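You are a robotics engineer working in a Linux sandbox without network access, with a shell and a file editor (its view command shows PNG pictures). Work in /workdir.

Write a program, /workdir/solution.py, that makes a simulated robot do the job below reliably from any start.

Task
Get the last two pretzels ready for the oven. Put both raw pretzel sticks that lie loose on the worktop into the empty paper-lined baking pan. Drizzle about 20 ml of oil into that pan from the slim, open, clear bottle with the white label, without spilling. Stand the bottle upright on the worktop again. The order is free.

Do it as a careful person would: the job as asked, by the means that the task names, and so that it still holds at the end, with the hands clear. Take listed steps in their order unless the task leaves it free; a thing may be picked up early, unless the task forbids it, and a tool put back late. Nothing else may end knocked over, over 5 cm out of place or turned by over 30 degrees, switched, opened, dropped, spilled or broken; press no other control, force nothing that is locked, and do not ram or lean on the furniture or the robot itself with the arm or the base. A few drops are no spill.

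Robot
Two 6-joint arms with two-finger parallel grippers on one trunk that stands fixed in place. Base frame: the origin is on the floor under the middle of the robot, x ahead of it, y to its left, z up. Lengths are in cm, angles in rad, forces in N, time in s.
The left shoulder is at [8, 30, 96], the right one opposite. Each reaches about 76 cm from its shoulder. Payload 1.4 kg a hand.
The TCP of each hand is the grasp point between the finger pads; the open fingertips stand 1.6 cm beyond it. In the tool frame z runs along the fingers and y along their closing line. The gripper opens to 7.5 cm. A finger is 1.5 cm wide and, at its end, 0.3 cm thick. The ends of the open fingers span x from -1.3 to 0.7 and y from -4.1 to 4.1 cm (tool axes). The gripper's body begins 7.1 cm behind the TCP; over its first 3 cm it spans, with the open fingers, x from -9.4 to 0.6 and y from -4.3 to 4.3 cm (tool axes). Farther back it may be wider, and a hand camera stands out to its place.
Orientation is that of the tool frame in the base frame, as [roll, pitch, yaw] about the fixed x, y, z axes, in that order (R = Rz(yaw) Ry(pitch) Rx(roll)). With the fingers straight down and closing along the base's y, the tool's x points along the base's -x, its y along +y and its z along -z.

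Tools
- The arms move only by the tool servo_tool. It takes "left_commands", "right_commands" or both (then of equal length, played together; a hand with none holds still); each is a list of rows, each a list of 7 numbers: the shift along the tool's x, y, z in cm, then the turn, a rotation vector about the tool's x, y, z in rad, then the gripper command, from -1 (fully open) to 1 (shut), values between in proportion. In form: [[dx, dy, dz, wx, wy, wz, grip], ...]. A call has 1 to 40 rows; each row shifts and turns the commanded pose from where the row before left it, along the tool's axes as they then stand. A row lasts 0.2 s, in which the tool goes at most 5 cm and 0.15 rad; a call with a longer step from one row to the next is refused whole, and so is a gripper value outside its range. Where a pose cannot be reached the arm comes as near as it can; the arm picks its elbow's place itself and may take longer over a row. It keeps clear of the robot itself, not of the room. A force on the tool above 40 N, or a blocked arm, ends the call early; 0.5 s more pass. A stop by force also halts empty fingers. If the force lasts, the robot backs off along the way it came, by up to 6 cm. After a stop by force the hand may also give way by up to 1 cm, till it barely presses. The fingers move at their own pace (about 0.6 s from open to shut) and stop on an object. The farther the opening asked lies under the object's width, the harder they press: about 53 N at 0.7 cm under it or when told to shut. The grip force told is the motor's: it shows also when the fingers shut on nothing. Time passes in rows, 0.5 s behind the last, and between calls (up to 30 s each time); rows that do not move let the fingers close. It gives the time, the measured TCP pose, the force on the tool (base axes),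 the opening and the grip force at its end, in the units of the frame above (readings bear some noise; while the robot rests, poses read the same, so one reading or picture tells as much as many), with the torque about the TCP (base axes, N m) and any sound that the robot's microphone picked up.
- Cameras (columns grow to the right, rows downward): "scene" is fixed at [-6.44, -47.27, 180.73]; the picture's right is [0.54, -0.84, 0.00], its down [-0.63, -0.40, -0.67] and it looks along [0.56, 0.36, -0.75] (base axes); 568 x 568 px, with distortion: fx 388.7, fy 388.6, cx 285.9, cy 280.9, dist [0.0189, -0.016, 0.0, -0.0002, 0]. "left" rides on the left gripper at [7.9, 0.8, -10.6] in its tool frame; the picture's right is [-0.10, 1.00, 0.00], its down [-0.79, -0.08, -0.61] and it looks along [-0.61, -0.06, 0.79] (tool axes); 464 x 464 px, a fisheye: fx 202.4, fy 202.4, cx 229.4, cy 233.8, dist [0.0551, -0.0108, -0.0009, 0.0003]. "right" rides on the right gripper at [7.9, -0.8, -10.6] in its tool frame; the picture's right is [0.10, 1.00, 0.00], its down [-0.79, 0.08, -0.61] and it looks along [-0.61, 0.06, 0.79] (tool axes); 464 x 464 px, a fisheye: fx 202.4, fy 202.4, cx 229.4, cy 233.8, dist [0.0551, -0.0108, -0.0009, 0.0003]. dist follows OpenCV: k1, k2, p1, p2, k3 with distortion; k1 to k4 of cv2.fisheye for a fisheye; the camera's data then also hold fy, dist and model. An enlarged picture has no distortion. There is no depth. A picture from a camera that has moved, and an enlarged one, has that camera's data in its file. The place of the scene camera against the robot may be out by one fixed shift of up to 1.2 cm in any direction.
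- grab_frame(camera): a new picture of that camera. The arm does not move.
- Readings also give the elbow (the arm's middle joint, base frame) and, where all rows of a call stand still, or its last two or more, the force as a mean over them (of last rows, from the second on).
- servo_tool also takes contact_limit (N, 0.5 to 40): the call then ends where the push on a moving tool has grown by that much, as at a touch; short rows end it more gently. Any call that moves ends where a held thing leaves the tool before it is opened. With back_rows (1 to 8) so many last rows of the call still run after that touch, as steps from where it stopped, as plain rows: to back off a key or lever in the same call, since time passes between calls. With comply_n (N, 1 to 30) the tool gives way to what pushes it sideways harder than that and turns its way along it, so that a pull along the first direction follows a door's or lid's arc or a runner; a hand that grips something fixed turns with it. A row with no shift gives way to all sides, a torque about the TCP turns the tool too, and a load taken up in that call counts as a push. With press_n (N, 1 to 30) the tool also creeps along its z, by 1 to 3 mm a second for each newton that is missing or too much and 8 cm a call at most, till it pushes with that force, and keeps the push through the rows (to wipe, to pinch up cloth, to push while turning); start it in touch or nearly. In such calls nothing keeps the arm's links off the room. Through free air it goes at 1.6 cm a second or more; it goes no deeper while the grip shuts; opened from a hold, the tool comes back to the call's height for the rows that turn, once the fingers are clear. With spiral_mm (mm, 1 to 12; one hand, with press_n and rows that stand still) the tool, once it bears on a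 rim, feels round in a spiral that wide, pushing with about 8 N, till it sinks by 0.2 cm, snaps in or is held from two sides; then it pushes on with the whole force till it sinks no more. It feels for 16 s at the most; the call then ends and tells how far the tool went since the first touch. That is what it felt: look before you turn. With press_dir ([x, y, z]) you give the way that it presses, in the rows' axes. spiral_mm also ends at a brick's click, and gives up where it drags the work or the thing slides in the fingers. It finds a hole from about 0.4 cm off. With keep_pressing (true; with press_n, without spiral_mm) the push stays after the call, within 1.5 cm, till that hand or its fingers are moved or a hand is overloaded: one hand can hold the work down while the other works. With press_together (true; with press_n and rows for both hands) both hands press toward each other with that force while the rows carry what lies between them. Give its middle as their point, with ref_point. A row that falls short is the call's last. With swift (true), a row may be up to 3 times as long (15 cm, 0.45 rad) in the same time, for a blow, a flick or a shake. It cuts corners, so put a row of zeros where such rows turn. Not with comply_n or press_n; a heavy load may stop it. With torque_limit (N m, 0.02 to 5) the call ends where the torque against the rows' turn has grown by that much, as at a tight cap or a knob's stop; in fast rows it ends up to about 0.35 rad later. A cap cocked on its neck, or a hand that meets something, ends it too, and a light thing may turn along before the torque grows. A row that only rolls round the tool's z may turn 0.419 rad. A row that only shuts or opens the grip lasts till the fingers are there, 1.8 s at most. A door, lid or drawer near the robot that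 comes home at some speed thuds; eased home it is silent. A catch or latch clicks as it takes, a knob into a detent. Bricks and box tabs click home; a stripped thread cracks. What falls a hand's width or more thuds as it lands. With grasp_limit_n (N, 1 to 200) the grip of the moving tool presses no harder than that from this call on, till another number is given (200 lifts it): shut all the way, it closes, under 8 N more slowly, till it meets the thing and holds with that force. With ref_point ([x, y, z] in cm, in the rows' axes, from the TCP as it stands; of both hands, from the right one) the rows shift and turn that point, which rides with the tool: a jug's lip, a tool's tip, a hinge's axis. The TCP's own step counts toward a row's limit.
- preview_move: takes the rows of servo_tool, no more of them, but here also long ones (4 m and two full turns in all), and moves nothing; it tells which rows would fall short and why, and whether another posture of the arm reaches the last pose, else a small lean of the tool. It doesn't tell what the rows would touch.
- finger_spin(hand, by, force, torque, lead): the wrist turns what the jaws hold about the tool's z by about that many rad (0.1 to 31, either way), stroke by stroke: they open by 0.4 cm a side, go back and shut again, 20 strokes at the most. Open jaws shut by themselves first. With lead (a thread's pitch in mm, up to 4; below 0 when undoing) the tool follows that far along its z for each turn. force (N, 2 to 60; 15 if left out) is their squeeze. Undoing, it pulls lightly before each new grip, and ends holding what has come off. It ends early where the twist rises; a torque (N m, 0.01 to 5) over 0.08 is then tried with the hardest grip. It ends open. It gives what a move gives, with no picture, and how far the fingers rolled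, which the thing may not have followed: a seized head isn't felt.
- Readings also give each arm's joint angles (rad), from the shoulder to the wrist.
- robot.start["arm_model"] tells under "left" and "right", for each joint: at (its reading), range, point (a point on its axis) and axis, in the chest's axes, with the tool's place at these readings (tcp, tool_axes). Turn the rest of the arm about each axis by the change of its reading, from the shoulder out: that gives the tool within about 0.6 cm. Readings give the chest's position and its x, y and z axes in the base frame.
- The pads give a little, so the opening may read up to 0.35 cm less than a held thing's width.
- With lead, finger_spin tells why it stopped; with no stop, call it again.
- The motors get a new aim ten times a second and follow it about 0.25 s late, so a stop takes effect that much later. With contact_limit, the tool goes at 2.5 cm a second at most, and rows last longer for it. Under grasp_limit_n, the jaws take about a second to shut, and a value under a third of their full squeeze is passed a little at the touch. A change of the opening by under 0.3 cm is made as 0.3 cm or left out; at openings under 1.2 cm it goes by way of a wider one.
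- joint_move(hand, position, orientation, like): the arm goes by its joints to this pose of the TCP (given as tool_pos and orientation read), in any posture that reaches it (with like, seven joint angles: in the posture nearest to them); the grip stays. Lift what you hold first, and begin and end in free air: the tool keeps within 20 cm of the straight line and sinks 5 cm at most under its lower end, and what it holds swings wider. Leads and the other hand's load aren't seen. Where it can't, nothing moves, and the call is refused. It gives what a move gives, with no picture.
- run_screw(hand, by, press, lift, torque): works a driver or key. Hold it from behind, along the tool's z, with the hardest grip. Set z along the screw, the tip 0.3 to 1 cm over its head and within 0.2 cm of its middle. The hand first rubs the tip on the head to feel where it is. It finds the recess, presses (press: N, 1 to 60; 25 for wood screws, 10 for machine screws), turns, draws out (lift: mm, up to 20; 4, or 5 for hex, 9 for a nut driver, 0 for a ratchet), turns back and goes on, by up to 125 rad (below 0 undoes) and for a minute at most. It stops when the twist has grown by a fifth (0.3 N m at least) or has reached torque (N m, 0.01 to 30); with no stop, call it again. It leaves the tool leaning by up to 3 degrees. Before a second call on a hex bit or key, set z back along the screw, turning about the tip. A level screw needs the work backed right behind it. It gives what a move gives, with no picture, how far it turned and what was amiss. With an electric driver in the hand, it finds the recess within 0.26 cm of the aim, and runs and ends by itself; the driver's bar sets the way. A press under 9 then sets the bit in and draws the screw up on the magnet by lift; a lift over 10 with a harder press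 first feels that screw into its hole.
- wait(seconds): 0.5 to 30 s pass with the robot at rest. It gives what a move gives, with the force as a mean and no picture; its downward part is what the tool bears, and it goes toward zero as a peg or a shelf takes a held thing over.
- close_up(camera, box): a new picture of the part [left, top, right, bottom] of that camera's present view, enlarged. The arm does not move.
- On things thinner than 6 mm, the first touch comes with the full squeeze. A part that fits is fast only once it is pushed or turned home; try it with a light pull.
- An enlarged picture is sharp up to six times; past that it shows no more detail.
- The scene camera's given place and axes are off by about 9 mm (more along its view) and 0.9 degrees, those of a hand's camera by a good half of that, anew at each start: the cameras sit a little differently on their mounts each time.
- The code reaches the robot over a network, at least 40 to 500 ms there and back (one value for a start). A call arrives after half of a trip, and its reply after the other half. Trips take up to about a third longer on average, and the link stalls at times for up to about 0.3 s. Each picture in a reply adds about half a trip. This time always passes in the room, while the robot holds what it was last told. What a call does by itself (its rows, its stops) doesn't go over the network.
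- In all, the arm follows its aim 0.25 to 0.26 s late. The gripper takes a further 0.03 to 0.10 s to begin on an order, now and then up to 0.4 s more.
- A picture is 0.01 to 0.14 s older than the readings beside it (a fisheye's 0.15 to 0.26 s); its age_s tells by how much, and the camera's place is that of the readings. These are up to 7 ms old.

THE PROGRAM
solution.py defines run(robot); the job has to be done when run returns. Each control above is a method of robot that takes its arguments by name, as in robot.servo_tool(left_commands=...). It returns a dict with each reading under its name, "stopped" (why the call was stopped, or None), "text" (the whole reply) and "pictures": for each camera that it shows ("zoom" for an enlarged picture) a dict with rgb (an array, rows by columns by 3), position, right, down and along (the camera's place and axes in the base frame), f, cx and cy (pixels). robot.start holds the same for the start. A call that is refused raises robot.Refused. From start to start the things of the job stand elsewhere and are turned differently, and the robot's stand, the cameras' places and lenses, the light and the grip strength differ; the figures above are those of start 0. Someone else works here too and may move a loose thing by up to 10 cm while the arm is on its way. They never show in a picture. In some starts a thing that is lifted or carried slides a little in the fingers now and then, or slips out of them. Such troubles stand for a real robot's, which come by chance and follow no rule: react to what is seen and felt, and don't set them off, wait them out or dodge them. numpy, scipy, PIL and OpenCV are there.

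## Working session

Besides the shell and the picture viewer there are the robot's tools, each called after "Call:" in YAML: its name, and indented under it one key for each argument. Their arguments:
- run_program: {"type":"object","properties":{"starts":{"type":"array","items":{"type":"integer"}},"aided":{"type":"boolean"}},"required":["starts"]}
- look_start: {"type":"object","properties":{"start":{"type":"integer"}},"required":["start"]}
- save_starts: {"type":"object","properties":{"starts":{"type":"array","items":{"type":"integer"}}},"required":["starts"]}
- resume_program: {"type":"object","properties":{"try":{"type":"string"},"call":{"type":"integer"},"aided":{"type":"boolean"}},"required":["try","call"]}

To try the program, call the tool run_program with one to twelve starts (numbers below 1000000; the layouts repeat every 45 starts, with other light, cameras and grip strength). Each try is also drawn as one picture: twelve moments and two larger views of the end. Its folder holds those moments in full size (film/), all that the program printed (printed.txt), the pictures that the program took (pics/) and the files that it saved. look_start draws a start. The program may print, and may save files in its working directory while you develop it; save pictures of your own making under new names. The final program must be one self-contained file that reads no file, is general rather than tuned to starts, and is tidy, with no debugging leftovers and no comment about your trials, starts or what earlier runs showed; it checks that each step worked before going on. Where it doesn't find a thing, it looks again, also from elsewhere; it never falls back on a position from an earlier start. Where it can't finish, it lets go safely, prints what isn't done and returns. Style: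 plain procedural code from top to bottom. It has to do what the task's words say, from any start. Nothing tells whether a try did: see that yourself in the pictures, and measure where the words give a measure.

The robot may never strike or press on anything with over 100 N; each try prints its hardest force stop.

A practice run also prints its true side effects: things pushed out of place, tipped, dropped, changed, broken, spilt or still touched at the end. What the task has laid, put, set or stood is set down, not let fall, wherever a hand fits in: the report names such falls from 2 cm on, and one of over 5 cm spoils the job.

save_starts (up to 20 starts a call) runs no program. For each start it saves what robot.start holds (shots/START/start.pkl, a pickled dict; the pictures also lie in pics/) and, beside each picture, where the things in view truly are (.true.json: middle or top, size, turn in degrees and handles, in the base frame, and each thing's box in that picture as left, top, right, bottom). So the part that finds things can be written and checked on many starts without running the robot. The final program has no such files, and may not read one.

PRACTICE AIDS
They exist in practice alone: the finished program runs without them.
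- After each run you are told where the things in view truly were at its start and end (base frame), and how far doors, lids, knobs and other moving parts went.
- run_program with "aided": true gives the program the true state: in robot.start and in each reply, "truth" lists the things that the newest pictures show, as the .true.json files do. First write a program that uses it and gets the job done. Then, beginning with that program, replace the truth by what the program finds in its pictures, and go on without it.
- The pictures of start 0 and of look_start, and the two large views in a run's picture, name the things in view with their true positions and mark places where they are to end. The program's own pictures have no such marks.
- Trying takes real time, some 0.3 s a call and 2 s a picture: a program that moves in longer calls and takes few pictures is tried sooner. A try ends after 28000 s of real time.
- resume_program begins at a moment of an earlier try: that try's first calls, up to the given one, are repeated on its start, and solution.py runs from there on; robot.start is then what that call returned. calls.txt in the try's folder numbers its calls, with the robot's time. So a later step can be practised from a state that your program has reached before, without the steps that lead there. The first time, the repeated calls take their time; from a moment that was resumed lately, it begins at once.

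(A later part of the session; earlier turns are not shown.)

```bash
cd /workdir; cat src/c_bot.py src/d_plan.py
```

```text
# ---------------------------------------------------------------- finding the bottle

def above_fingers(picture, points):
    """Whether points lie in the part of a picture that the camera's own gripper leaves free."""
    if picture["camera"] == "scene":
        return np.ones(points.shape[:-1], bool)
    ray = points - picture["position"]
    return ray @ picture["down"] < -0.12 * (ray @ picture["along"])


def oily(step):
    """How much a step in log colour is like the one from oil to a pale surface, which gains most in blue."""
    return np.minimum(step[..., 2], 4 * (step[..., 2] - step[..., :2].max(-1)))


def bottle_match(picture, colours, foot, axis, gap, weights):
    """How well bottles match; the weights are for the label's lower and upper edge, the sides and the oily foot."""
    toward = picture["position"] - foot
    lost = ((foot[:, 2] - WORKTOP) / (1 + 0.06 * length(toward))) ** 2
    toward = toward - along(dot(toward, axis), axis)
    bulge = 1 / np.sqrt(1 - np.minimum(BOTTLE_RADIUS / length(toward), 0.7) ** 2)
    front = unit(toward)
    side = np.cross(axis, front)

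    def at(ahead, aside, height, scale=1.0):
        ahead, aside, height = np.broadcast_arrays(ahead, aside, height)
        points = (foot[:, None] + along(ahead, front[:, None]) + along(aside, along(scale, side)[:, None])
                  + along(height, axis[:, None]))
        values, seen = sample(picture, colours, points)
        return values, seen & above_fingers(picture, points)

    def match(step, seen):
        return (np.tanh(step) * seen).sum(1) / np.maximum(seen.sum(1), seen.shape[1] / 2)

    def across_ring(radius, height, gap):
        ring = radius * heading(np.linspace(-1.15, 1.15, 15))
        (upper, seen), (lower, _) = (at(ring[:, 0], ring[:, 1], height + s) for s in (gap, -gap))
        return upper - lower, seen

    sign, height = combinations([-1.0, 1.0], np.linspace(0.9, 10.0, 20))
    (inner, _), (outer, seen_side) = (at(0.0, sign * (BOTTLE_RADIUS + s), height, bulge) for s in (-gap, gap))
    flank = inner - outer
    if gap < 0.25:
        inner, outer = (at(0.0, sign * (BOTTLE_RADIUS + 3 * s), height, bulge)[0] for s in (-gap, gap))
        flank = 1.5 * flank - 0.5 * (inner - outer)
    low, seen_low = across_ring(BOTTLE_RADIUS, LABEL_LOW, gap)
    high, seen_high = across_ring(BOTTLE_RADIUS, LABEL_HIGH, gap)
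    base, seen_base = across_ring(BORE[0], BORE_AT[0], gap + 0.1)
    sign, height = combinations([-1.0, 1.0], np.linspace(0.7, 1.4, 4))
    (band, seen_band), (beside, _) = (at(ahead, sign * (BOTTLE_RADIUS + s), height, bulge)
                                      for ahead, s in ((1.0, -gap - 0.35), (0.0, gap + 0.1)))
    around, height = combinations(np.linspace(-0.9, 0.9, 5), np.linspace(LABEL_LOW + 0.8, LABEL_HIGH - 0.8, 6))
    label, seen_label = at(BOTTLE_RADIUS * np.cos(around), BOTTLE_RADIUS * np.sin(around), height)
    stain = np.ptp(label, axis=-1) / 0.3 + np.maximum(0, -0.7 - label.mean(-1)) / 0.5
    cues = [match(oily(low) / 0.4, seen_low),
            match(-high.mean(-1) / 0.15, seen_high),
            match((np.abs(flank).max(-1) + np.abs(flank[..., 0] - flank[..., 2])) / 0.2, seen_side),
            match(oily(np.hstack([-base, beside - band])) / 0.35, np.hstack([seen_base, seen_band]))]
    return np.average(cues, axis=0, weights=weights) - 0.4 * match(stain ** 2, seen_label) - 0.02 * lost


def fit_bottle(picture, foot, axis, gaps, weights=(1, 0.7, 1.5, 1), lean=0.04):
    """Foot, axis and match of the bottle, searched ever more finely around a guess."""
    sight = foot + LABEL_LOW * axis - picture["position"]
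    sight = unit(sight - BOTTLE_RADIUS * heading(bearing(sight)))
    side = unit(np.cross(axis, sight))
    shifts = np.array([sight, side, np.cross(sight, side)])
    leans = np.array([np.cross(side, axis), side])
    distance = length(foot - picture["position"])
    per_cm = picture["f"] / distance

    def placed(g):
        tilted = unit(axis + g[:, 3:] @ leans)
        return foot + g[:, :3] @ shifts + 2 * (axis - tilted), tilted

    def score(g):
        return bottle_match(picture, colours, *placed(g), gap, weights) - 0.004 * dot(g[:, 3:], g[:, 3:]) / lean ** 2

    guess, white = np.zeros(5), worktop_white(picture, log_colours(picture, 1.0))
    for gap in np.maximum(gaps, 1 / per_cm):
        colours = log_colours(picture, max(0.6, 0.5 * gap * per_cm), 0.2 * per_cm) - white
        guess, match = search(score, guess, [0.35 * gap * distance, 1.5 * gap, 1.2 * gap, lean, lean / 2], 7, 200)
    foot, axis = placed(guess[None])
    return foot[0], axis[0], match


def bottle_hints(picture, near):
    """Up to three places where a white label seems to stand over a band of oil."""
    eye = picture["position"]
    image = log_colours(picture, 1.0)
    colours = image - worktop_white(picture, image)
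    if near is None:
        grid = ground_grid(WORKTOP, 0.7).reshape(1, -1, 3)
        grid = grid[:, within_reach(grid[0], 8)]
    else:
        grid = np.column_stack(combinations(np.arange(-16, 16, 0.7), np.arange(-16, 16, 0.7), [0]))
        grid = near * [1, 1, 0] + grid[length(grid) < 16] + along(WORKTOP + np.arange(-2.4, 4, 1.2), UP)[:, None]
    front = along(BOTTLE_RADIUS, heading(bearing(eye - grid))) + UP
    (ground, _), (band, seen), (label, _) = (sample(picture, colours, grid + front + h * UP) for h in (-2.5, 0, 1.8))
    likely = np.minimum(oily(label - band), (ground - band)[..., 2] + 0.1)
    likely *= seen * (label.mean(-1) > -0.7) * (np.abs(yellow(label)) < 0.25) * (length((grid - eye)[..., :2]) > 11)
    best = np.argsort(-likely.ravel())[:900]
    grid, front = grid.reshape(-1, 3)[best], front.reshape(-1, 3)[best]
    feet = np.concatenate([eye + scale * (grid + front - eye) - front for scale in (0.72, 0.85, 1.0, 1.17)])
    scores = bottle_match(picture, colours, feet, np.tile(UP, (len(feet), 1)), 0.6, (1, 1, 1, 1.3))
    scores *= np.tile(likely.ravel()[best] > 0.15, 4)
    hints = []
    while len(hints) < 3 and scores.max() > 0.25:
        hints.append(feet[scores.argmax()])
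        scores[length(np.cross(feet - eye, unit(hints[-1] - eye))) < 4] = 0
    return hints


def find_bottles(picture, near=None):
    """Foot, axis and match of what looks like the upright bottle, the likeliest first."""
    guesses = bottle_hints(picture, near) + ([] if near is None else [near])
    found = [fit_bottle(picture, foot, UP, (0.5, 0.2, 0.08)) for foot in guesses]
    return sorted((fit for fit in found if fit[2] > 0.3 and abs(fit[0][2] - WORKTOP) < 14), key=lambda fit: -fit[2])


def label_reader(picture, blur):
    """A function that gives the print on the near side of the label for each of some poses of the bottle."""
    image = log_colours(picture, blur)[..., 2]
    detail = np.tanh((image - cv2.GaussianBlur(image, (0, 0), 3 * blur)) / 0.25)
    around, height = combinations(np.pi + np.linspace(-0.9, 0.9, 45), LABEL_LOW + np.linspace(-0.05, 3.3, 40))
    points = BOTTLE_RADIUS * heading(around) + along(height, UP)

    def read(bottles):
        values = sample(picture, detail, carried(bottles, points))[0]
        return unit(values - values.mean(1, keepdims=True) + 1e-6)

    return read


def follow_label(picture, bottle, earlier):
    """The bottle's pose, put right if it has slid in the fingers since the earlier picture and pose; None if lost."""
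    pivot, spread = pose(3.5 * UP, np.eye(3)), np.array([0.5, 0.5, 0.06, 0.1])

    def moved(g):
        slide = pose(np.insert(g[:, :2], 1, 0, axis=1), turn(np.insert(g[:, 2:], 0, 0, axis=1)))
        return bottle @ pivot @ slide @ np.linalg.inv(pivot)

    def likeness(blur):
        read, wanted = label_reader(picture, blur), label_reader(earlier[0], blur)(earlier[1][None])[0]
        return lambda g: read(moved(g)) @ wanted - 0.005 * dot(g / spread, g / spread)

    fine = likeness(1.2)
    if fine(np.zeros((1, 4)))[0] > 0.75:
        return bottle
    middling, found = likeness(3), []
    for blur in (4, 7, 11):
        guess, _ = search(likeness(blur), np.zeros(4), spread, 5, 300)
        guess, _ = search(middling, guess, 0.35 * spread, 5, 150)
        found.append(search(fine, guess, 0.1 * spread, 6, 120))
    guess, match = max(found, key=lambda fit: fit[1])
    return moved(guess[None])[0] if match > 0.55 else None


def on_worktop(picture, foot):
    """The place on the worktop that has this point's bearing and distance from the camera."""
    eye = picture["position"]
    reach = np.sqrt(max(length(foot - eye) ** 2 - (eye[2] - WORKTOP) ** 2, 0))
    return np.append(eye[:2], WORKTOP) + reach * heading(bearing(foot - eye))


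def mount_error(picture, gripper):
    """Where the fully open fingers appear against where they are, in tool axes, and the match."""
    image = log_colours(picture, 0.7)
    s = np.linspace(0, 1, 8)[:, None]
    inner = (1 - s) * [-1.3, 3.75, 0.4] + s * [-3.6, 3.75, -2.6]
    outer = (1 - s) * [0.65, 4.84, -2.1] + s * [0.65, 5.85, -4.4]
    tip = (1 - s[::2]) * [0.65, 4.25, 0.0] + s[::2] * [0.65, 4.7, -1.7]
    edge = np.concatenate([inner, outer, tip])
    outward = np.array([[0, -1, 0]] * 8 + [[0, 1, 0]] * 12)
    edge, outward = (np.concatenate([a, a * [1, -1, 1]]) for a in (edge, outward))

    def score(shift, gap):
        beside, finger = (sample(picture, image, carried(gripper, edge + shift[:, None] + d * outward))[0]
                          for d in (gap, -gap))
        return np.tanh((beside - finger).max(-1) / 0.5).mean(1) - 0.01 * dot(shift, shift)

    shift, _ = search(lambda g: score(g, 0.25), np.zeros(3), [0.5] * 3, 5, 200)
    return search(lambda g: score(g, 0.08), shift, [0.2] * 3, 5, 200)


# ---------------------------------------------------------------- gauging the oil

def volume_below(tilt, level):
    """What the tilted bottle holds below a level, which is counted from the middle of its foot."""
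    height = np.linspace(BORE_AT[0], BOTTLE_HEIGHT, 300)
    radius = np.interp(height, BORE_AT, BORE)
    depth = np.clip((level - height * np.cos(tilt)) / (radius * np.sin(tilt)), -1, 1)
    return float((radius ** 2 * (np.arccos(-depth) + depth * np.sqrt(1 - depth ** 2))).mean() * np.ptp(height))


def shore(axis, up, level, height, side):
    """Points where the oil's surface meets the wall, at a height of the bottle and on one side of it."""
    upright = up @ axis
    across = up - upright * axis
    above = (level - height * upright) / length(across)
    half = np.sqrt(np.maximum(np.interp(height, BORE_AT, BORE) ** 2 - above ** 2, 0))
    return along(height, axis) + along(above, unit(across)) + along(side * half, np.cross(axis, unit(across)))


def oil_level(picture, foot, axis, up):
    """The level over the foot at which a pale line or a step parts the surface from the amber oil; and the match."""
    image = log_colours(picture, 0.7)
    tint = yellow(image) - np.median(yellow(image)[image[..., 2] > np.percentile(image[..., 2], 70)])
    layers = np.dstack([image[..., 2] - tint, tint, image[..., 0] - image[..., 1], image[..., 0]])
    near = np.sign((picture["position"] - foot) @ np.cross(axis, up))
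    level, slope = combinations(np.arange(-1.2, 2.3, 0.0125), np.arange(-0.06, 0.061, 0.02))
    height = np.linspace(0.4, 1.65, 26)
    line = level[:, None] + slope[:, None] * (height - 1)
    above, on, below, deep = (sample(picture, layers, foot + shore(axis, up, line + d, height, near))[0]
                              for d in (0.06, 0, -0.06, -0.25))
    pale = np.tanh(np.maximum(0, on - np.maximum(above, below))[..., 0] / 0.15)
    redder = np.tanh((below - above)[..., 2] / 0.1)
    step = np.tanh(np.abs(below - above)[..., 3] / 0.2)
    amber = np.clip(np.maximum(below, deep)[..., 1] / 0.25, 0, 1)
    scores = ((pale + redder + step) * amber).sum(1) / np.maximum(amber.sum(1), 0.65 * len(height)) / 3
    weights = np.exp((scores - scores.max()) / 0.03) * (np.abs(level - level[scores.argmax()]) < 0.1)
    return np.average(level, weights=weights), scores.max()


def brim_tilt(volume):
    """The tilt at which this much oil just reaches the lip."""
    tilts = np.arange(104, 84, -0.5) * DEG
    kept = [volume_below(tilt, BOTTLE_HEIGHT * np.cos(tilt) - BORE[-1] * np.sin(tilt)) for tilt in tilts]
    return np.interp(volume, kept, tilts)


def guess_flows(volume, poured, count=2000):
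    """Guesses of the tilt at which the flow sets in, of how fast it grows, and of the gauge's zero."""
    random = np.random.default_rng(0)
    return SimpleNamespace(random=random, rise=(brim_tilt(volume - 20) - brim_tilt(volume)) / 20,
                           onset=brim_tilt(volume) + (0.1 + 0.9 * random.standard_t(4, count)) * DEG,
                           gain=1.4 * random.lognormal(0, 0.5, count), zero=random.normal(poured, 0.7, count),
                           poured=np.full(count, float(poured)))


def portion(flows, tilts):
    """What runs over the lip in the time of one portion, for each guess."""
    amount = 0.0
    for _ in range(15):
        head = np.maximum(0, tilts - flows.onset - flows.rise * amount) / DEG
        amount = amount + np.minimum(flows.gain * head ** 2.2 * PORTION_TIME / 15, 8 * head)
    return amount


def next_tilt(flows):
    """The steepest tilt that is unlikely to give much more than half of the oil that is missing."""
    shaky = flows.random.normal(0, TILT_NOISE, len(flows.onset))
    tilts = np.minimum(np.median(flows.onset) + np.arange(-2, 3, 0.1) * DEG, MOST_TILT)
    most = np.percentile(portion(flows, tilts[:, None] + shaky), 90, axis=1)
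    return tilts[np.searchsorted(most[1:], (OIL_WANTED - flows.poured.mean()) / 2 + 1.5)]


def note_portion(flows, tilt, gone, slide):
    """Count a portion in, and keep the guesses that agree with what the gauge finds gone, if it was read.

    The farther the bottle has slid in the fingers meanwhile, the less sure are its tilt and the gauge's zero.
    """
    count = len(flows.onset)
    flows.onset = flows.onset + flows.random.normal(0, TILT_NOISE * min(slide, 2), count)
    flows.zero = flows.zero + flows.random.normal(0, 3.5 * min(slide, 2), count)
    amount = portion(flows, flows.random.normal(tilt, TILT_NOISE, count))
    flows.poured = flows.poured + amount
    flows.onset = flows.onset + flows.rise * amount + flows.random.normal(0, 0.6 * TILT_NOISE, count)
    if gone is not None:
        weights = (1 + ((flows.poured - flows.zero - gone) / 2.5) ** 2) ** -3.5
        kept = flows.random.choice(count, count, p=weights / weights.sum())
        flows.onset, flows.gain, flows.zero, flows.poured = (
            each[kept] for each in (flows.onset, flows.gain, flows.zero, flows.poured))
# ---------------------------------------------------------------- planning

def pinch(place, angle, lean, cant):
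    """The tool astride a stick, fingertips on the worktop: leaning along the stick, canted across it."""
    axes = turn(along(cant, heading(angle))) @ pointing(angle, np.pi / 2 - lean)
    tips = np.array([[x, y, 1.6] for x in (-0.8, 0.7) for y in (-2.0, 2.0)])
    height = WORKTOP - (axes[..., 2, :] @ tips.T).min(-1)
    middle = place * [1, 1, 0] + PINCH_AHEAD * heading(angle) + STICK_MIDDLE * UP
    return pose(middle + along((height - STICK_MIDDLE) / axes[..., 2, 2], axes[..., 2]), axes)


def ahead_of(poses):
    return unit(np.cross(poses[..., :3, 1], UP))


def lean_of(poses):
    return np.arcsin(dot(poses[..., :3, 2], ahead_of(poses)))


def laying(low, share=0.0):
    """The tool's arc down to this pose, about the stick's longer end, which lands first and mustn't shove the paper.

    The tool starts tipped back, so that the shorter end lands late and flat and doesn't jam.
    """
    flat, rest = 9 * DEG, 63 * DEG * (1 - share)
    arc = along(np.cos(flat + rest) - np.cos(flat), ahead_of(low)) + along(np.sin(flat + rest) - np.sin(flat), UP)
    tipped = turn(along(0.4 * rest, np.cross(ahead_of(low), UP)))
    return pose(low[..., :3, 3] + LONG_END * arc, tipped @ low[..., :3, :3])


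def stick_points(middle, angle):
    return middle[..., None, :] + along(np.linspace(-STICK_HALF, STICK_HALF, 7), heading(angle)[..., None, :])


def rim_gap(pan, points):
    return (PAN_FLOOR_HALF - np.abs(in_pan_axes(pan, points))).min(-1)


def stick_gap(points, sticks):
    gaps = np.full(points.shape[:-1], 30.0)
    for stick in sticks:
        gaps = np.minimum(gaps, length((points[..., None, :] - stick.points)[..., :2]).min(-1))
    return gaps


def strain(hand, poses):
    """A cost for canted fingers and for a nearly straight elbow, with which the arm is least exact."""
    return (poses[..., 2, 1] / 0.25) ** 2 + 3 * np.maximum(0, 0.9 - joints(hand, poses)[..., 2])


def backed(poses, height):
    """The tool lifted within the plane midway between its fingers."""
    up = UP - poses[2, 1] * poses[:3, 1]
    return shifted(poses, height * up / up[2])


def raised(hand, low, pan, bottle, height=HOVER_HEIGHT):
    """The pose lifted to the height, the fingers swung outward as little as the arm needs."""
    hinge = np.cross(heading(bearing(low[:3, 3] - arm_base(hand))), UP)
    options = pose(np.append(low[:2, 3], height), turn(along(np.arange(0, 55, 3) * DEG, hinge)) @ low[:3, :3])
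    bend = np.minimum(joints(hand, options)[:, 2], LEAST_BEND + 0.12)
    return options[np.where(fits(hand, options, pan, bottle), bend, 0).argmax()]


def workable(hand, low, pan, bottle):
    """Whether the arm reaches these poses and can lift the tool straight off them."""
    return fits(hand, low, pan, bottle) & fits(hand, shifted(low, 4 * UP), slack=0.07)


def pinches(hand, stick, pan, bottle):
    """The poses in which the hand can take the stick."""
    flip, lean, cant = combinations([0, np.pi], np.arange(-24, 49, 6) * DEG, np.arange(-36, 37, 3) * DEG)
    poses = pinch(stick.middle, stick.angle + flip, lean, cant)
    return poses[workable(hand, poses, pan, bottle)]


def berths(pan, laid):
    """Places for a stick in the pan, with a cost for lying askew, near the rim or near laid sticks."""
    u, v, yaw = combinations(np.arange(-12, 12.1, 1.5), np.arange(-7.5, 7.6, 1.5), np.arange(0, 180, 15) * DEG)
    middle, angle = carried(pan, np.column_stack([u, v, 0 * u])), yaw + bearing(pan[:3, 0])
    points = stick_points(middle, angle)
    rim, gap = rim_gap(pan, points).min(-1), stick_gap(points, laid).min(-1)
    cost = 0.6 * np.maximum(0, 4.5 - rim) ** 2 + crowding(gap) + 0.3 * np.abs(np.sin(2 * yaw))
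    room = (rim > 1.5) & (stick_gap(middle, laid) > 4)
    return middle[room], angle[room], cost[room]


def crowding(gap):
    return 0.5 * np.maximum(0, 8 - gap) ** 2


def transfers(hand, takes, places, pan, bottle):
    """For each place in the pan: the least cost, and the poses for taking a stick and laying it there."""
    middle, angle, cost = places
    flip, dip = combinations([0, np.pi], np.arange(86, 35, -5) * DEG)
    angle = angle[:, None] + flip
    fingers = pointing(bearing(middle - arm_base(hand))[:, None], dip)[..., 2]
    lean = np.arcsin(dot(fingers, heading(angle)))
    cant = np.arctan2(dot(fingers, heading(angle + np.pi / 2)), -fingers[..., 2])
    lays = pinch(middle[:, None], angle, lean, cant)
    good = workable(hand, shifted(lays, STICK_DROP * UP), pan, bottle) & (np.abs(cant) < 38 * DEG)
    good &= fits(hand, laying(lays), pan, bottle, 0.07)
    if not good.any() or not len(takes):
        return np.full(len(middle), np.inf), lays[:, 0], lays[:, 0]
    slant = np.abs(lean[good][:, None] - lean_of(takes))
    twist = np.abs(joints(hand, lays[good])[:, None, 5] - joints(hand, takes)[:, 5])
    pairs = strain(hand, takes) + 0.6 * strain(hand, lays[good])[:, None] + (slant / (13 * DEG)) ** 2 + 0.6 * twist
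    total, take = np.full(good.shape, np.inf), np.zeros(good.shape, int)
    total[good], take[good] = pairs.min(1), pairs.argmin(1)
    best = np.arange(len(middle)), total.argmin(1)
    return cost + total[best], takes[take[best]], lays[best]


def plan_sticks(loose, laid, pan, bottle):
    """The hand for the first loose stick, and the place to keep free for the second; or None."""
    places = berths(pan, laid)
    costs = [np.array([transfers(hand, pinches(hand, stick, pan, bottle), places, pan, bottle)[0] for hand in SIDE])
             for stick in loose]
    if not np.isfinite(costs[0]).any():
        return None
    first, kept = costs[0].min(0).argmin(), []
    if len(loose) > 1 and np.isfinite(costs[1]).any():
        points = stick_points(*places[:2])
        gaps = np.array([length(points[:, :, None] - each).min((1, 2)) for each in points])
        total = costs[0].min(0)[:, None] + costs[1].min(0) + crowding(gaps - LAY_SCATTER)
        first, second = np.unravel_index(total.argmin(), total.shape)
        kept = [SimpleNamespace(points=points[second])]
    return list(SIDE)[costs[0][:, first].argmin()], kept


def plan_transfer(hand, takes, others, pan, bottle):
    """The best of these poses for taking a stick, and the pose for laying it down; or None."""
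    cost, take, lay = transfers(hand, takes, berths(pan, others), pan, bottle)
    return (take[cost.argmin()], lay[cost.argmin()]) if np.isfinite(cost).any() else None


def side_grasp(foot, azimuth, dip):
    """The tool around the label, so high that its camera sees the band of oil from just above."""
    return pose(foot + along(3.9 + 7.9 * np.cos(dip) - 10.6 * np.sin(dip), UP), pointing(azimuth, dip))


def stood_off(grasp, back):
    """The tool drawn back level; once clear of the bottle it rises, and dips enough to keep the foot in view."""
    back, fingers = np.asarray(back, float), grasp[:3, 2]
    clear = np.maximum(0, back - 6) / (STAND_OFF - 6)
    nod = turn(along(clear * max(0, 15 * DEG + np.arcsin(fingers[2])), grasp[:3, 1]))
    return pose(grasp[:3, 3] - along(back, heading(bearing(fingers))) + along(4.2 * clear, UP), nod @ grasp[:3, :3])


def lifted(hand, grasp, height):
    """The tool lifted, and drawn back as far as it takes to keep the elbow bent."""
    options = shifted(grasp, height * (UP - along(np.linspace(0, 0.7, 8), heading(bearing(grasp[:3, 2])))))
    return options[np.append(joints(hand, options)[:-1, 2] > 0.85, True).argmax()]


def pouring(spout, tilt):
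    """Poses of the bottle, tilted toward the spout's spot and just clear of the pan."""
    toward = heading(spout.azimuth + spout.side * 70 * DEG)
    sine, cosine = np.sin(tilt), np.cos(tilt)
    foot = spout.spot - along(BOTTLE_HEIGHT * sine + 12 * cosine ** 2, toward)
    foot[..., 2] = spout.spot[2] + BOTTLE_LIFT + BOTTLE_RADIUS * sine - np.minimum(0, 17 * cosine)
    return pose(foot, turn(along(tilt, np.cross(UP, toward))) @ turn(spout.azimuth * UP))


def plan_spout(hand, held, pan, laid, sides=(-1, 1)):
    """Where and from which side to pour with the bottle held so in the hand, or None."""
    u, v = combinations(np.arange(-8, 8.1, 2), np.arange(-4, 4.1, 2))
    spots = carried(pan, np.column_stack([u, v, 0 * u]))
    merit = (np.minimum(rim_gap(pan, spots), 10.5) + 0.5 * np.minimum(stick_gap(spots, laid), 6)
             - 0.02 * length(spots - arm_base(hand)))
    tilts = np.append(np.array([0, 25, 50, 70, 90]) * DEG, MOST_TILT)
    for side, least_bend in zip(*combinations(np.array(sides) * SIDE[hand], [0.9, 0.0])):
        for spot in spots[np.argsort(-merit)]:
            for skew in np.array([-12, -22, -2, -32, 8, 18]) * DEG:
                spout = SimpleNamespace(spot=spot, side=side, azimuth=bearing(spot - arm_base(hand)) + side * skew)
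                way = pouring(spout, tilts) @ np.linalg.inv(held)
                if fits(hand, way, pan, slack=0.13).all() and joints(hand, way)[:, 2].min() > least_bend:
                    return spout
    return None


def plan_side_grasp(foot, pan, laid, failed):
    """Hand, azimuth and dip for taking the bottle so that it can be poured from, or None; shuns failed azimuths."""
    choices = []
    for hand in SIDE:
        for skew, dip in zip(*combinations(np.arange(-50, 51, 10) * DEG, np.arange(20, 4, -5) * DEG)):
            azimuth = bearing(foot - arm_base(hand)) + skew
            grasp = side_grasp(foot, azimuth, dip)
            way = np.concatenate([stood_off(grasp, [-0.5, 3, 6, 9, STAND_OFF]), [lifted(hand, grasp, BOTTLE_LIFT)]])
            if fits(hand, way, pan).all():
                near_pan = max(0, 11 + rim_gap(pan, carried(way[:3], [[7.9, 0, -10.6]])).max())
                cost = abs(skew) / 0.26 - dip / 0.09 + length(foot - arm_base(hand)) / 10 + near_pan / 2
                cost += sum(abs(azimuth - each) < 0.15 for each in failed)
                choices.append((cost + 3 * strain(hand, way[0]), hand, azimuth, dip))
    for _, hand, azimuth, dip in sorted(choices):
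        if plan_spout(hand, np.linalg.inv(side_grasp(foot, azimuth, dip)) @ pose(foot, turn(azimuth * UP)), pan, laid):
            return hand, azimuth, dip
    return None


def plan_route(hand, start, goal, pan, bottle):
    """Rows from start to goal: direct if that is clear, else drawn in and raised on the way."""
    first, last = (lookout(hand, bearing(p[:3, 3] - arm_base(hand))) for p in (start, goal))
    for stops in ([], [last], [first], [first, last]):
        stops = [start] + stops + [goal]
        path = np.concatenate([swung(hand, a, b) for a, b in zip(stops, stops[1:])])
        between = (length(path[:, :3, 3] - start[:3, 3]) > 3) & (length(path[:, :3, 3] - goal[:3, 3]) > 3)
        clear = fits(hand, path, pan, bottle, 0.0) & (path[:, 2, 3] > min(start[2, 3], goal[2, 3]) - 1.5)
        if clear[between].all():
            break
    return path
```

```bash
cd /workdir; cat src/e_move.py; sed -n 1,280p src/f_job.py
```

```text
# ---------------------------------------------------------------- moving and looking

def order(job, control, **arguments):
    reply = getattr(job.robot, control)(**arguments)
    if "left_tool_pos" in reply:
        job.reading = reply
    return reply


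def tool(job, hand):
    axes = Rotation.from_euler("xyz", job.reading[hand + "_orientation"]).as_matrix()
    return pose(np.array(job.reading[hand + "_tool_pos"], float), axes)


def is_at(job, hand, goal):
    now = tool(job, hand)
    return length(now[:3, 3] - goal[:3, 3]) < 3 and length(turn_between(now, goal)) < 0.2


def follow(job, paths, **options):
    """Lead the hands through their poses, one a row, and say whether they got to the end."""
    paths = {hand: kept_bent(hand, np.array(path)) for hand, path in paths.items()}
    paths = {hand: [tool(job, hand), *straight(tool(job, hand), path[0]), *path[1:]] for hand, path in paths.items()}
    count = max(len(path) for path in paths.values()) - 1
    paths = {hand: path + path[-1:] * (count + 1 - len(path)) for hand, path in paths.items()}
    for first in range(0, count, 40):
        rows = {}
        for hand, path in paths.items():
            grip = 1 - 2 * job.opening[hand] / FULL_OPENING
            rows[hand + "_commands"] = [np.hstack([(b - a)[:3, 3] @ a[:3, :3], turn_between(a, b), grip]).tolist()
                                        for a, b in zip(path[first:first + 40], path[first + 1:])]
        try:
            stopped = order(job, "servo_tool", **rows, **options)["stopped"]
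        except job.robot.Refused:
            return False
        if stopped or not all(is_at(job, hand, path[min(first + 40, count)]) for hand, path in paths.items()):
            return False
    return True


def lost_bottle(job):
    """Whether a hand that is to hold the bottle has shut on something else, or on nothing."""
    shut = [hand for hand in SIDE if job.opening[hand] == 0]
    return any(abs(job.reading[hand + "_opening"] - 2 * BOTTLE_RADIUS) > 0.7 for hand in shut)


def persist(job, paths):
    """Follow paths(), taking them up anew where an arm only fell short or the held thing shifted."""
    for _ in range(3):
        if follow(job, paths()):
            return True
        if lost_bottle(job) or job.reading["stopped"] and "left the tool" not in job.reading["stopped"]:
            break
    return False


def glide(job, hand, goal, step=3.0):
    return persist(job, lambda: {hand: straight(tool(job, hand), goal, step)})


def travel(job, goals):
    """Bring the hands to their goals by clear routes."""
    return persist(job, lambda: {hand: plan_route(hand, tool(job, hand), goal, job.pan, job.bottle)
                                 for hand, goal in goals.items()})


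def set_opening(job, hand, opening, rows=1, **options):
    job.opening[hand] = opening
    return follow(job, {hand: [tool(job, hand)] * rows}, **options)


def touch_down(job, hand, force, rows, direction):
    """Sink until the hand, or what it holds, bears lightly on what is under it."""
    now = tool(job, hand)
    follow(job, {hand: [now] * rows}, press_n=force, press_dir=(unit(direction) @ now[:3, :3]).tolist())


def rise(job):
    """Both hands go straight up, clear of the worktop's edge, and on to a lookout."""
    paths = {}
    for hand in SIDE:
        now = tool(job, hand)
        azimuth = bearing(now[:3, 3] - arm_base(hand))
        up = pose(np.append(now[:2, 3], max(now[2, 3], WORKTOP + 13)), pointing(azimuth, 70 * DEG))
        paths[hand] = np.concatenate([straight(now, up), swung(hand, up, lookout(hand, azimuth))])
    follow(job, paths)


def facing(hand, place, offset=0.0, inward=45 * DEG):
    """The lookout toward the place, turned by the offset, and not too far toward the other arm."""
    toward = SIDE[hand] * (bearing(place - arm_base(hand)) + offset)
    return lookout(hand, SIDE[hand] * np.clip(toward, -inward, 55 * DEG))


def facing_pan(job, hand, offset, inward=45 * DEG):
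    place = np.array([60, 15 * SIDE[hand], WORKTOP]) if job.pan is None else job.pan[:3, 3]
    return facing(hand, place, offset, inward)


def other(hand):
    return "left" if hand == "right" else "right"


def make_room(job, hand):
    """The other arm keeps out of the way, and watches the pan."""
    travel(job, {other(hand): facing_pan(job, other(hand), -SIDE[hand] * 25 * DEG, 20 * DEG)})


def look(job, camera, box=None):
    """A new picture, or an enlarged part of the view, with the camera's place corrected for its mount."""
    if box is None:
        picture = order(job, "grab_frame", camera=camera)["pictures"][camera]
    else:
        picture = order(job, "close_up", camera=camera, box=box)["pictures"]["zoom"]
    shift = job.mount.get(camera, np.zeros(3))
    if camera in SIDE:
        shift = tool(job, camera)[:3, :3] @ shift
    return dict(picture, camera=camera, position=picture["position"] - shift)


def box_around(picture, point, radius):
    size = len(picture["rgb"])
    half = np.clip(radius * picture["f"] / length(point - picture["position"]), size / 12, size / 3)
    middle = np.clip(project(picture, point)[0], [half, half + size / 15], size - half)
    return np.concatenate([middle - half, middle + half]).astype(int).tolist()


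# ---------------------------------------------------------------- looking the worktop over

def same_pan(a, b, within):
    twist = wrapped(bearing(a[:3, 0]) - bearing(b[:3, 0]), np.pi)
    return length(a[:3, 3] - b[:3, 3]) < within and abs(twist) < 0.25


def agreed_pan(sightings):
    """The mean pose of the sightings that back each other best, or None."""
    groups = [[(pan, sure) for pan, sure in sightings if sure > 0 and same_pan(pan, first, 9)]
              for first, _ in sightings]
    group = max(groups, key=lambda members: sum(sure for _, sure in members))
    if sum(sure for _, sure in group) < 0.4:
        return None
    pans, weights = np.array([pan for pan, _ in group]), np.array([sure for _, sure in group]) ** 2
    yaw = bearing(weights @ heading(2 * bearing(pans[:, :3, 0]))) / 2
    return pose(np.average(pans[:, :3, 3], axis=0, weights=weights), turn(yaw * UP))


def watch_pan(job, pictures):
    """Follow the pan, and what lies in it, with new pictures; says whether they show it.

    A small shift seen after a stick has been laid is taken for the paper's, not the pan's.
    """
    sightings = [find_pan(picture, job.pan) for picture in pictures]
    pan = agreed_pan(sightings)
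    if pan is None:
        return False
    if not same_pan(pan, job.pan, 4.5):
        job.laid = [SimpleNamespace(points=stick.points + (pan - job.pan)[:3, 3]) for stick in job.laid]
        job.pan = pan
    elif not job.laid:
        job.pan = agreed_pan(sightings + [(job.pan, 0.6)])
    return True


def settle_pan(job, pictures):
    """Find the pan afresh, and align the scene camera with what all cameras agree on."""
    sightings = [find_pan(picture) for picture in pictures]
    job.pan = agreed_pan(sightings)
    pan, sure = sightings[-1]
    if job.pan is not None and sure > 0.25 and same_pan(pan, job.pan, 9):
        shift = (pan - job.pan)[:3, 3]
        job.mount["scene"] = job.mount.get("scene", 0) + shift
        pictures[-1]["position"] = pictures[-1]["position"] - shift
    return job.pan is not None


def survey(job, view):
    """Pictures from both lookouts and from the scene camera; notes whether they show the pan."""
    travel(job, {hand: facing_pan(job, hand, offset) for hand, offset in zip(SIDE, VIEWS[view % len(VIEWS)])})
    pictures = [look(job, camera) for camera in ("right", "left", "scene")]
    for picture in pictures[:2]:
        hand = picture["camera"]
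        if hand not in job.mount:
            shift, match = mount_error(picture, tool(job, hand))
            if match > 0.55:
                job.mount[hand] = shift
    job.settled = (job.settled and watch_pan(job, pictures)) or settle_pan(job, pictures)
    return pictures


def check_pan(job, hand):
    """Follow the pan if it has been moved while this hand is busy; one picture will do if it has not."""
    pictures = []
    for camera in (other(hand), "scene", hand):
        pictures.append(look(job, camera))
        pan, sure = find_pan(pictures[-1], job.pan)
        if sure > 0.2 and same_pan(pan, job.pan, 3.5):
            return
    watch_pan(job, pictures)


def lies_in(pan, dough):
    return np.percentile(rim_gap(pan, dough.points), 10) > -2.5


def is_loose_stick(pan, dough):
    return dough.odd < 7.5 and within_reach(dough.middle) and rim_gap(pan, dough.middle) < 3 and not lies_in(pan, dough)


def loose_sticks(job, pictures):
    """The sticks that are yet to be laid, the likeliest first; what is seen in the pan corrects the count."""
    views = [find_dough(picture) for picture in pictures]
    inside = [[dough for dough in view if lies_in(job.pan, dough)] for view in views]
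    pairs = [view for view in inside if sum(dough.odd < 6 for dough in view) > 1]
    area = sum(dough.area for dough in inside[-1])
    count = min(2 if pairs else np.digitize(area, (20, 70)), job.tries)
    if count > len(job.laid):
        points = np.concatenate([dough.points for dough in (pairs or inside)[-1]])
        job.laid = [SimpleNamespace(points=points)] * count
    views = [[dough for dough in view if is_loose_stick(job.pan, dough)] for view in views]
    outside = max(sum(stick.odd < 3 for stick in views[-1]), area < 55 and not pairs)
    del job.laid[max(0, 2 - outside):]

    def doubt(stick):
        return stick.odd + 3 * sum(length(stick.middle - place) < 5 for place in job.missed)

    views = [sorted(sticks, key=doubt)[:2 - len(job.laid)] for sticks in views]
    return max(views, key=lambda sticks: sum(1 / (3 + doubt(stick)) for stick in sticks))


def sight_bottle(job, picture, near):
    """Foot and axis of the bottle that stands near this place, confirmed in an enlarged picture; or None."""
    best, bar = None, 0.45
    for foot, axis, _ in find_bottles(picture, near)[:3]:
        enlarged = look(job, picture["camera"], box_around(picture, foot + 5 * axis, 8))
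        foot, axis, match = fit_bottle(enlarged, foot, axis, (0.3, 0.12, 0.05))
        if match > bar:
            best, bar = (foot, axis), match
        if bar > 0.55:
            break
    return best


def face_bottle(job, place):
    """Turn the nearer hand's camera to the place and note where the bottle stands; says whether it is there."""
    hand = min(SIDE, key=lambda hand: length(place - arm_base(hand)))
    travel(job, {hand: facing(hand, place)})
    picture = look(job, hand)
    found = sight_bottle(job, picture, place)
    if found:
        job.bottle = on_worktop(picture, found[0])
    return found is not None


def locate_bottle(job, pictures):
    """Seek the bottle where it last stood, then wherever the hands' pictures suggest; says whether it is found."""
    if job.bottle is not None and face_bottle(job, job.bottle):
        return True
    found = [(match, on_worktop(picture, foot)) for picture in pictures[:2] for foot, _, match in find_bottles(picture)]
    places = [place for _, place in sorted(found, key=lambda pair: -pair[0]) if within_reach(place, 18)]
    return any(face_bottle(job, place) for place in places[:3])


# ---------------------------------------------------------------- the sticks

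def spot_stick(job, picture, place, within):
    """The loose stick that lies nearest to the place, or None."""
    sticks = [dough for dough in find_dough(picture)
              if is_loose_stick(job.pan, dough) and length(dough.middle - place) < within]
    return min(sticks, key=lambda stick: length(stick.middle - place) + stick.odd / 2, default=None)


def line_up(job, hand, stick, kept):
    """Bring the open fingers close over the stick; gives it, its picture and the poses to take and lay it; or None."""
    for _ in range(5):
        plan = plan_transfer(hand, pinches(hand, stick, job.pan, job.bottle), job.laid + kept, job.pan, job.bottle)
        if plan is None or not travel(job, {hand: raised(hand, plan[0], job.pan, job.bottle)}):
            return None
        take, lay = plan
        near = np.clip(WORKTOP + 14 - carried(take, [[7.9, 0, -10.6]])[0, 2], 4, 10)
        for allowed in (3.0, 2.0):
            picture = look(job, hand)
            seen = spot_stick(job, picture, stick.middle, 16)
            if seen is None:
                return None
            twist = wrapped(seen.angle - stick.angle, np.pi)
            miss = length(seen.middle - stick.middle) + 5 * abs(twist)
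            take = pose(seen.middle, turn(twist * UP)) @ shifted(take, -stick.middle)
            stick = seen
            if miss > allowed or not fits(hand, take, job.pan, job.bottle, 0.05):
                break
            if allowed < 3:
                return stick, picture, take, lay
            over = backed(take, near)
            job.opening[hand] = ASTRIDE
            if not glide(job, hand, over if fits(hand, over, slack=0.05) else raised(hand, take, job.pan, job.bottle)):
                return None
    return None


def feel_worktop(job, hand, take, start, rows):
    """How much higher than expected the fingertips meet the worktop, by the arm's readings."""
    take = backed(take, abs(take[2, 1]) * (job.opening[hand] - BESIDE) / 2)
    if not glide(job, hand, backed(take, start)):
        return np.inf
    touch_down(job, hand, 2, rows, (take - backed(take, 1))[:3, 3])
    return tool(job, hand)[2, 3] - take[2, 3]


def pick_stick(job, hand, stick, picture, take):
    """Set the fingertips on the worktop astride the stick and pinch it gently; gives the arm's sag, or None.

    Leaning fingers on a sagging arm meet the stick beyond the aim, so the aim is drawn back by that much.
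    """
    glide(job, hand, backed(take, 3.5))
    sag = feel_worktop(job, hand, take, 2.2, 14)
    if sag > 2.6:
        return None
    seen = spot_stick(job, dict(picture, position=picture["position"] - sag * UP), stick.middle, 5) or stick
    overshoot = 0.75 * np.clip(sag, 0, 1) * np.sin(lean_of(take)) * ahead_of(take)
    take = shifted(take, seen.middle - stick.middle + sag * UP - overshoot)
    glide(job, hand, backed(take, 1.2))
    job.opening[hand] = BESIDE
    sag += feel_worktop(job, hand, take, 0.8, 9)
    if sag > 2.6:
        return None
    job.opening[hand] = PINCHED
    for _ in range(2):
        if follow(job, {hand: [shifted(tool(job, hand), 0.1 * UP)] * 9}, grasp_limit_n=DOUGH_GRIP):
            break
    return sag if job.reading[hand + "_opening"] > PINCHED + 0.5 else None


def ferry(job, hand, low):
    """Carry the sagging stick in one move, high over the paper's edge, till it is ready to be laid at this pose."""
    def paths():
        now = tool(job, hand)
        first, last = (raised(hand, place, job.pan, job.bottle, CARRY_HEIGHT) for place in (now, laying(low)))
        return {hand: np.concatenate([straight(now, first), plan_route(hand, first, last, job.pan, job.bottle)])}

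    return persist(job, paths)


def carry_stick(job, hand, take, lay, kept):
    """Bring the stick over a free place in the pan, or else back; gives the pose for laying it down."""
    for _ in range(3):
        if not ferry(job, hand, lay):
            break
        pan = job.pan
        check_pan(job, hand)
        if same_pan(job.pan, pan, 2):
            return lay
        plan = plan_transfer(hand, take[None], job.laid + kept, job.pan, job.bottle)
        if plan is None:
            break
        lay = plan[1]
    ferry(job, hand, take)
    return take


def release_stick(job, hand, low):
    """Open the fingers a little, lift them clear, and shut them gently to wipe off dough that clings to one."""
    set_opening(job, hand, RELEASED, 3, grasp_limit_n=200)
    above = backed(tool(job, hand), 6.5)
    above = raised(hand, above, job.pan, job.bottle, above[2, 3])
    glide(job, hand, above)
    for _ in range(3):
        for opening, rows, force in ((0.0, 10, DOUGH_GRIP), (FULL_OPENING, 3, 200)):
            job.opening[hand] = opening
            follow(job, {hand: [above] * rows}, grasp_limit_n=force)
        if not dough_clings(look(job, hand), tool(job, hand), low[:3, 3]):
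            break
    glide(job, hand, raised(hand, low, job.pan, job.bottle))


def put_down(job, hand, low):
    """Lower the stick till it lies, and let go; fingers that have lost it stay above it."""
    if job.reading[hand + "_opening"] < PINCHED + 0.1:
        low = shifted(low, 2.5 * UP)
    glide(job, hand, laying(low))
    if not follow(job, {hand: timed(lambda share: laying(low, share), 2.0)}):
        glide(job, hand, low, 1.5)
    release_stick(job, hand, low)


def move_stick(job, loose):
    """One try at bringing the first of the loose sticks into the pan."""
    plan = plan_sticks(loose, job.laid, job.pan, job.bottle)
    if plan is None:
        return False
    hand, kept = plan
    job.tries += 1
    make_room(job, hand)
    lined_up = line_up(job, hand, loose[0], kept)
    if lined_up is None:
        return False
    stick, picture, take, lay = lined_up
    sag = pick_stick(job, hand, stick, picture, take)
    if sag is None:
        release_stick(job, hand, take)
        return False
    lay = carry_stick(job, hand, take, lay, kept)
    put_down(job, hand, shifted(lay, (sag + STICK_DROP) * UP))
    laid = [dough for dough in find_dough(look(job, hand))
            if lies_in(job.pan, dough) and stick_gap(lay[:3, 3], [dough]) < 4.5]
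    job.laid += laid[:1]
    return bool(laid)
```

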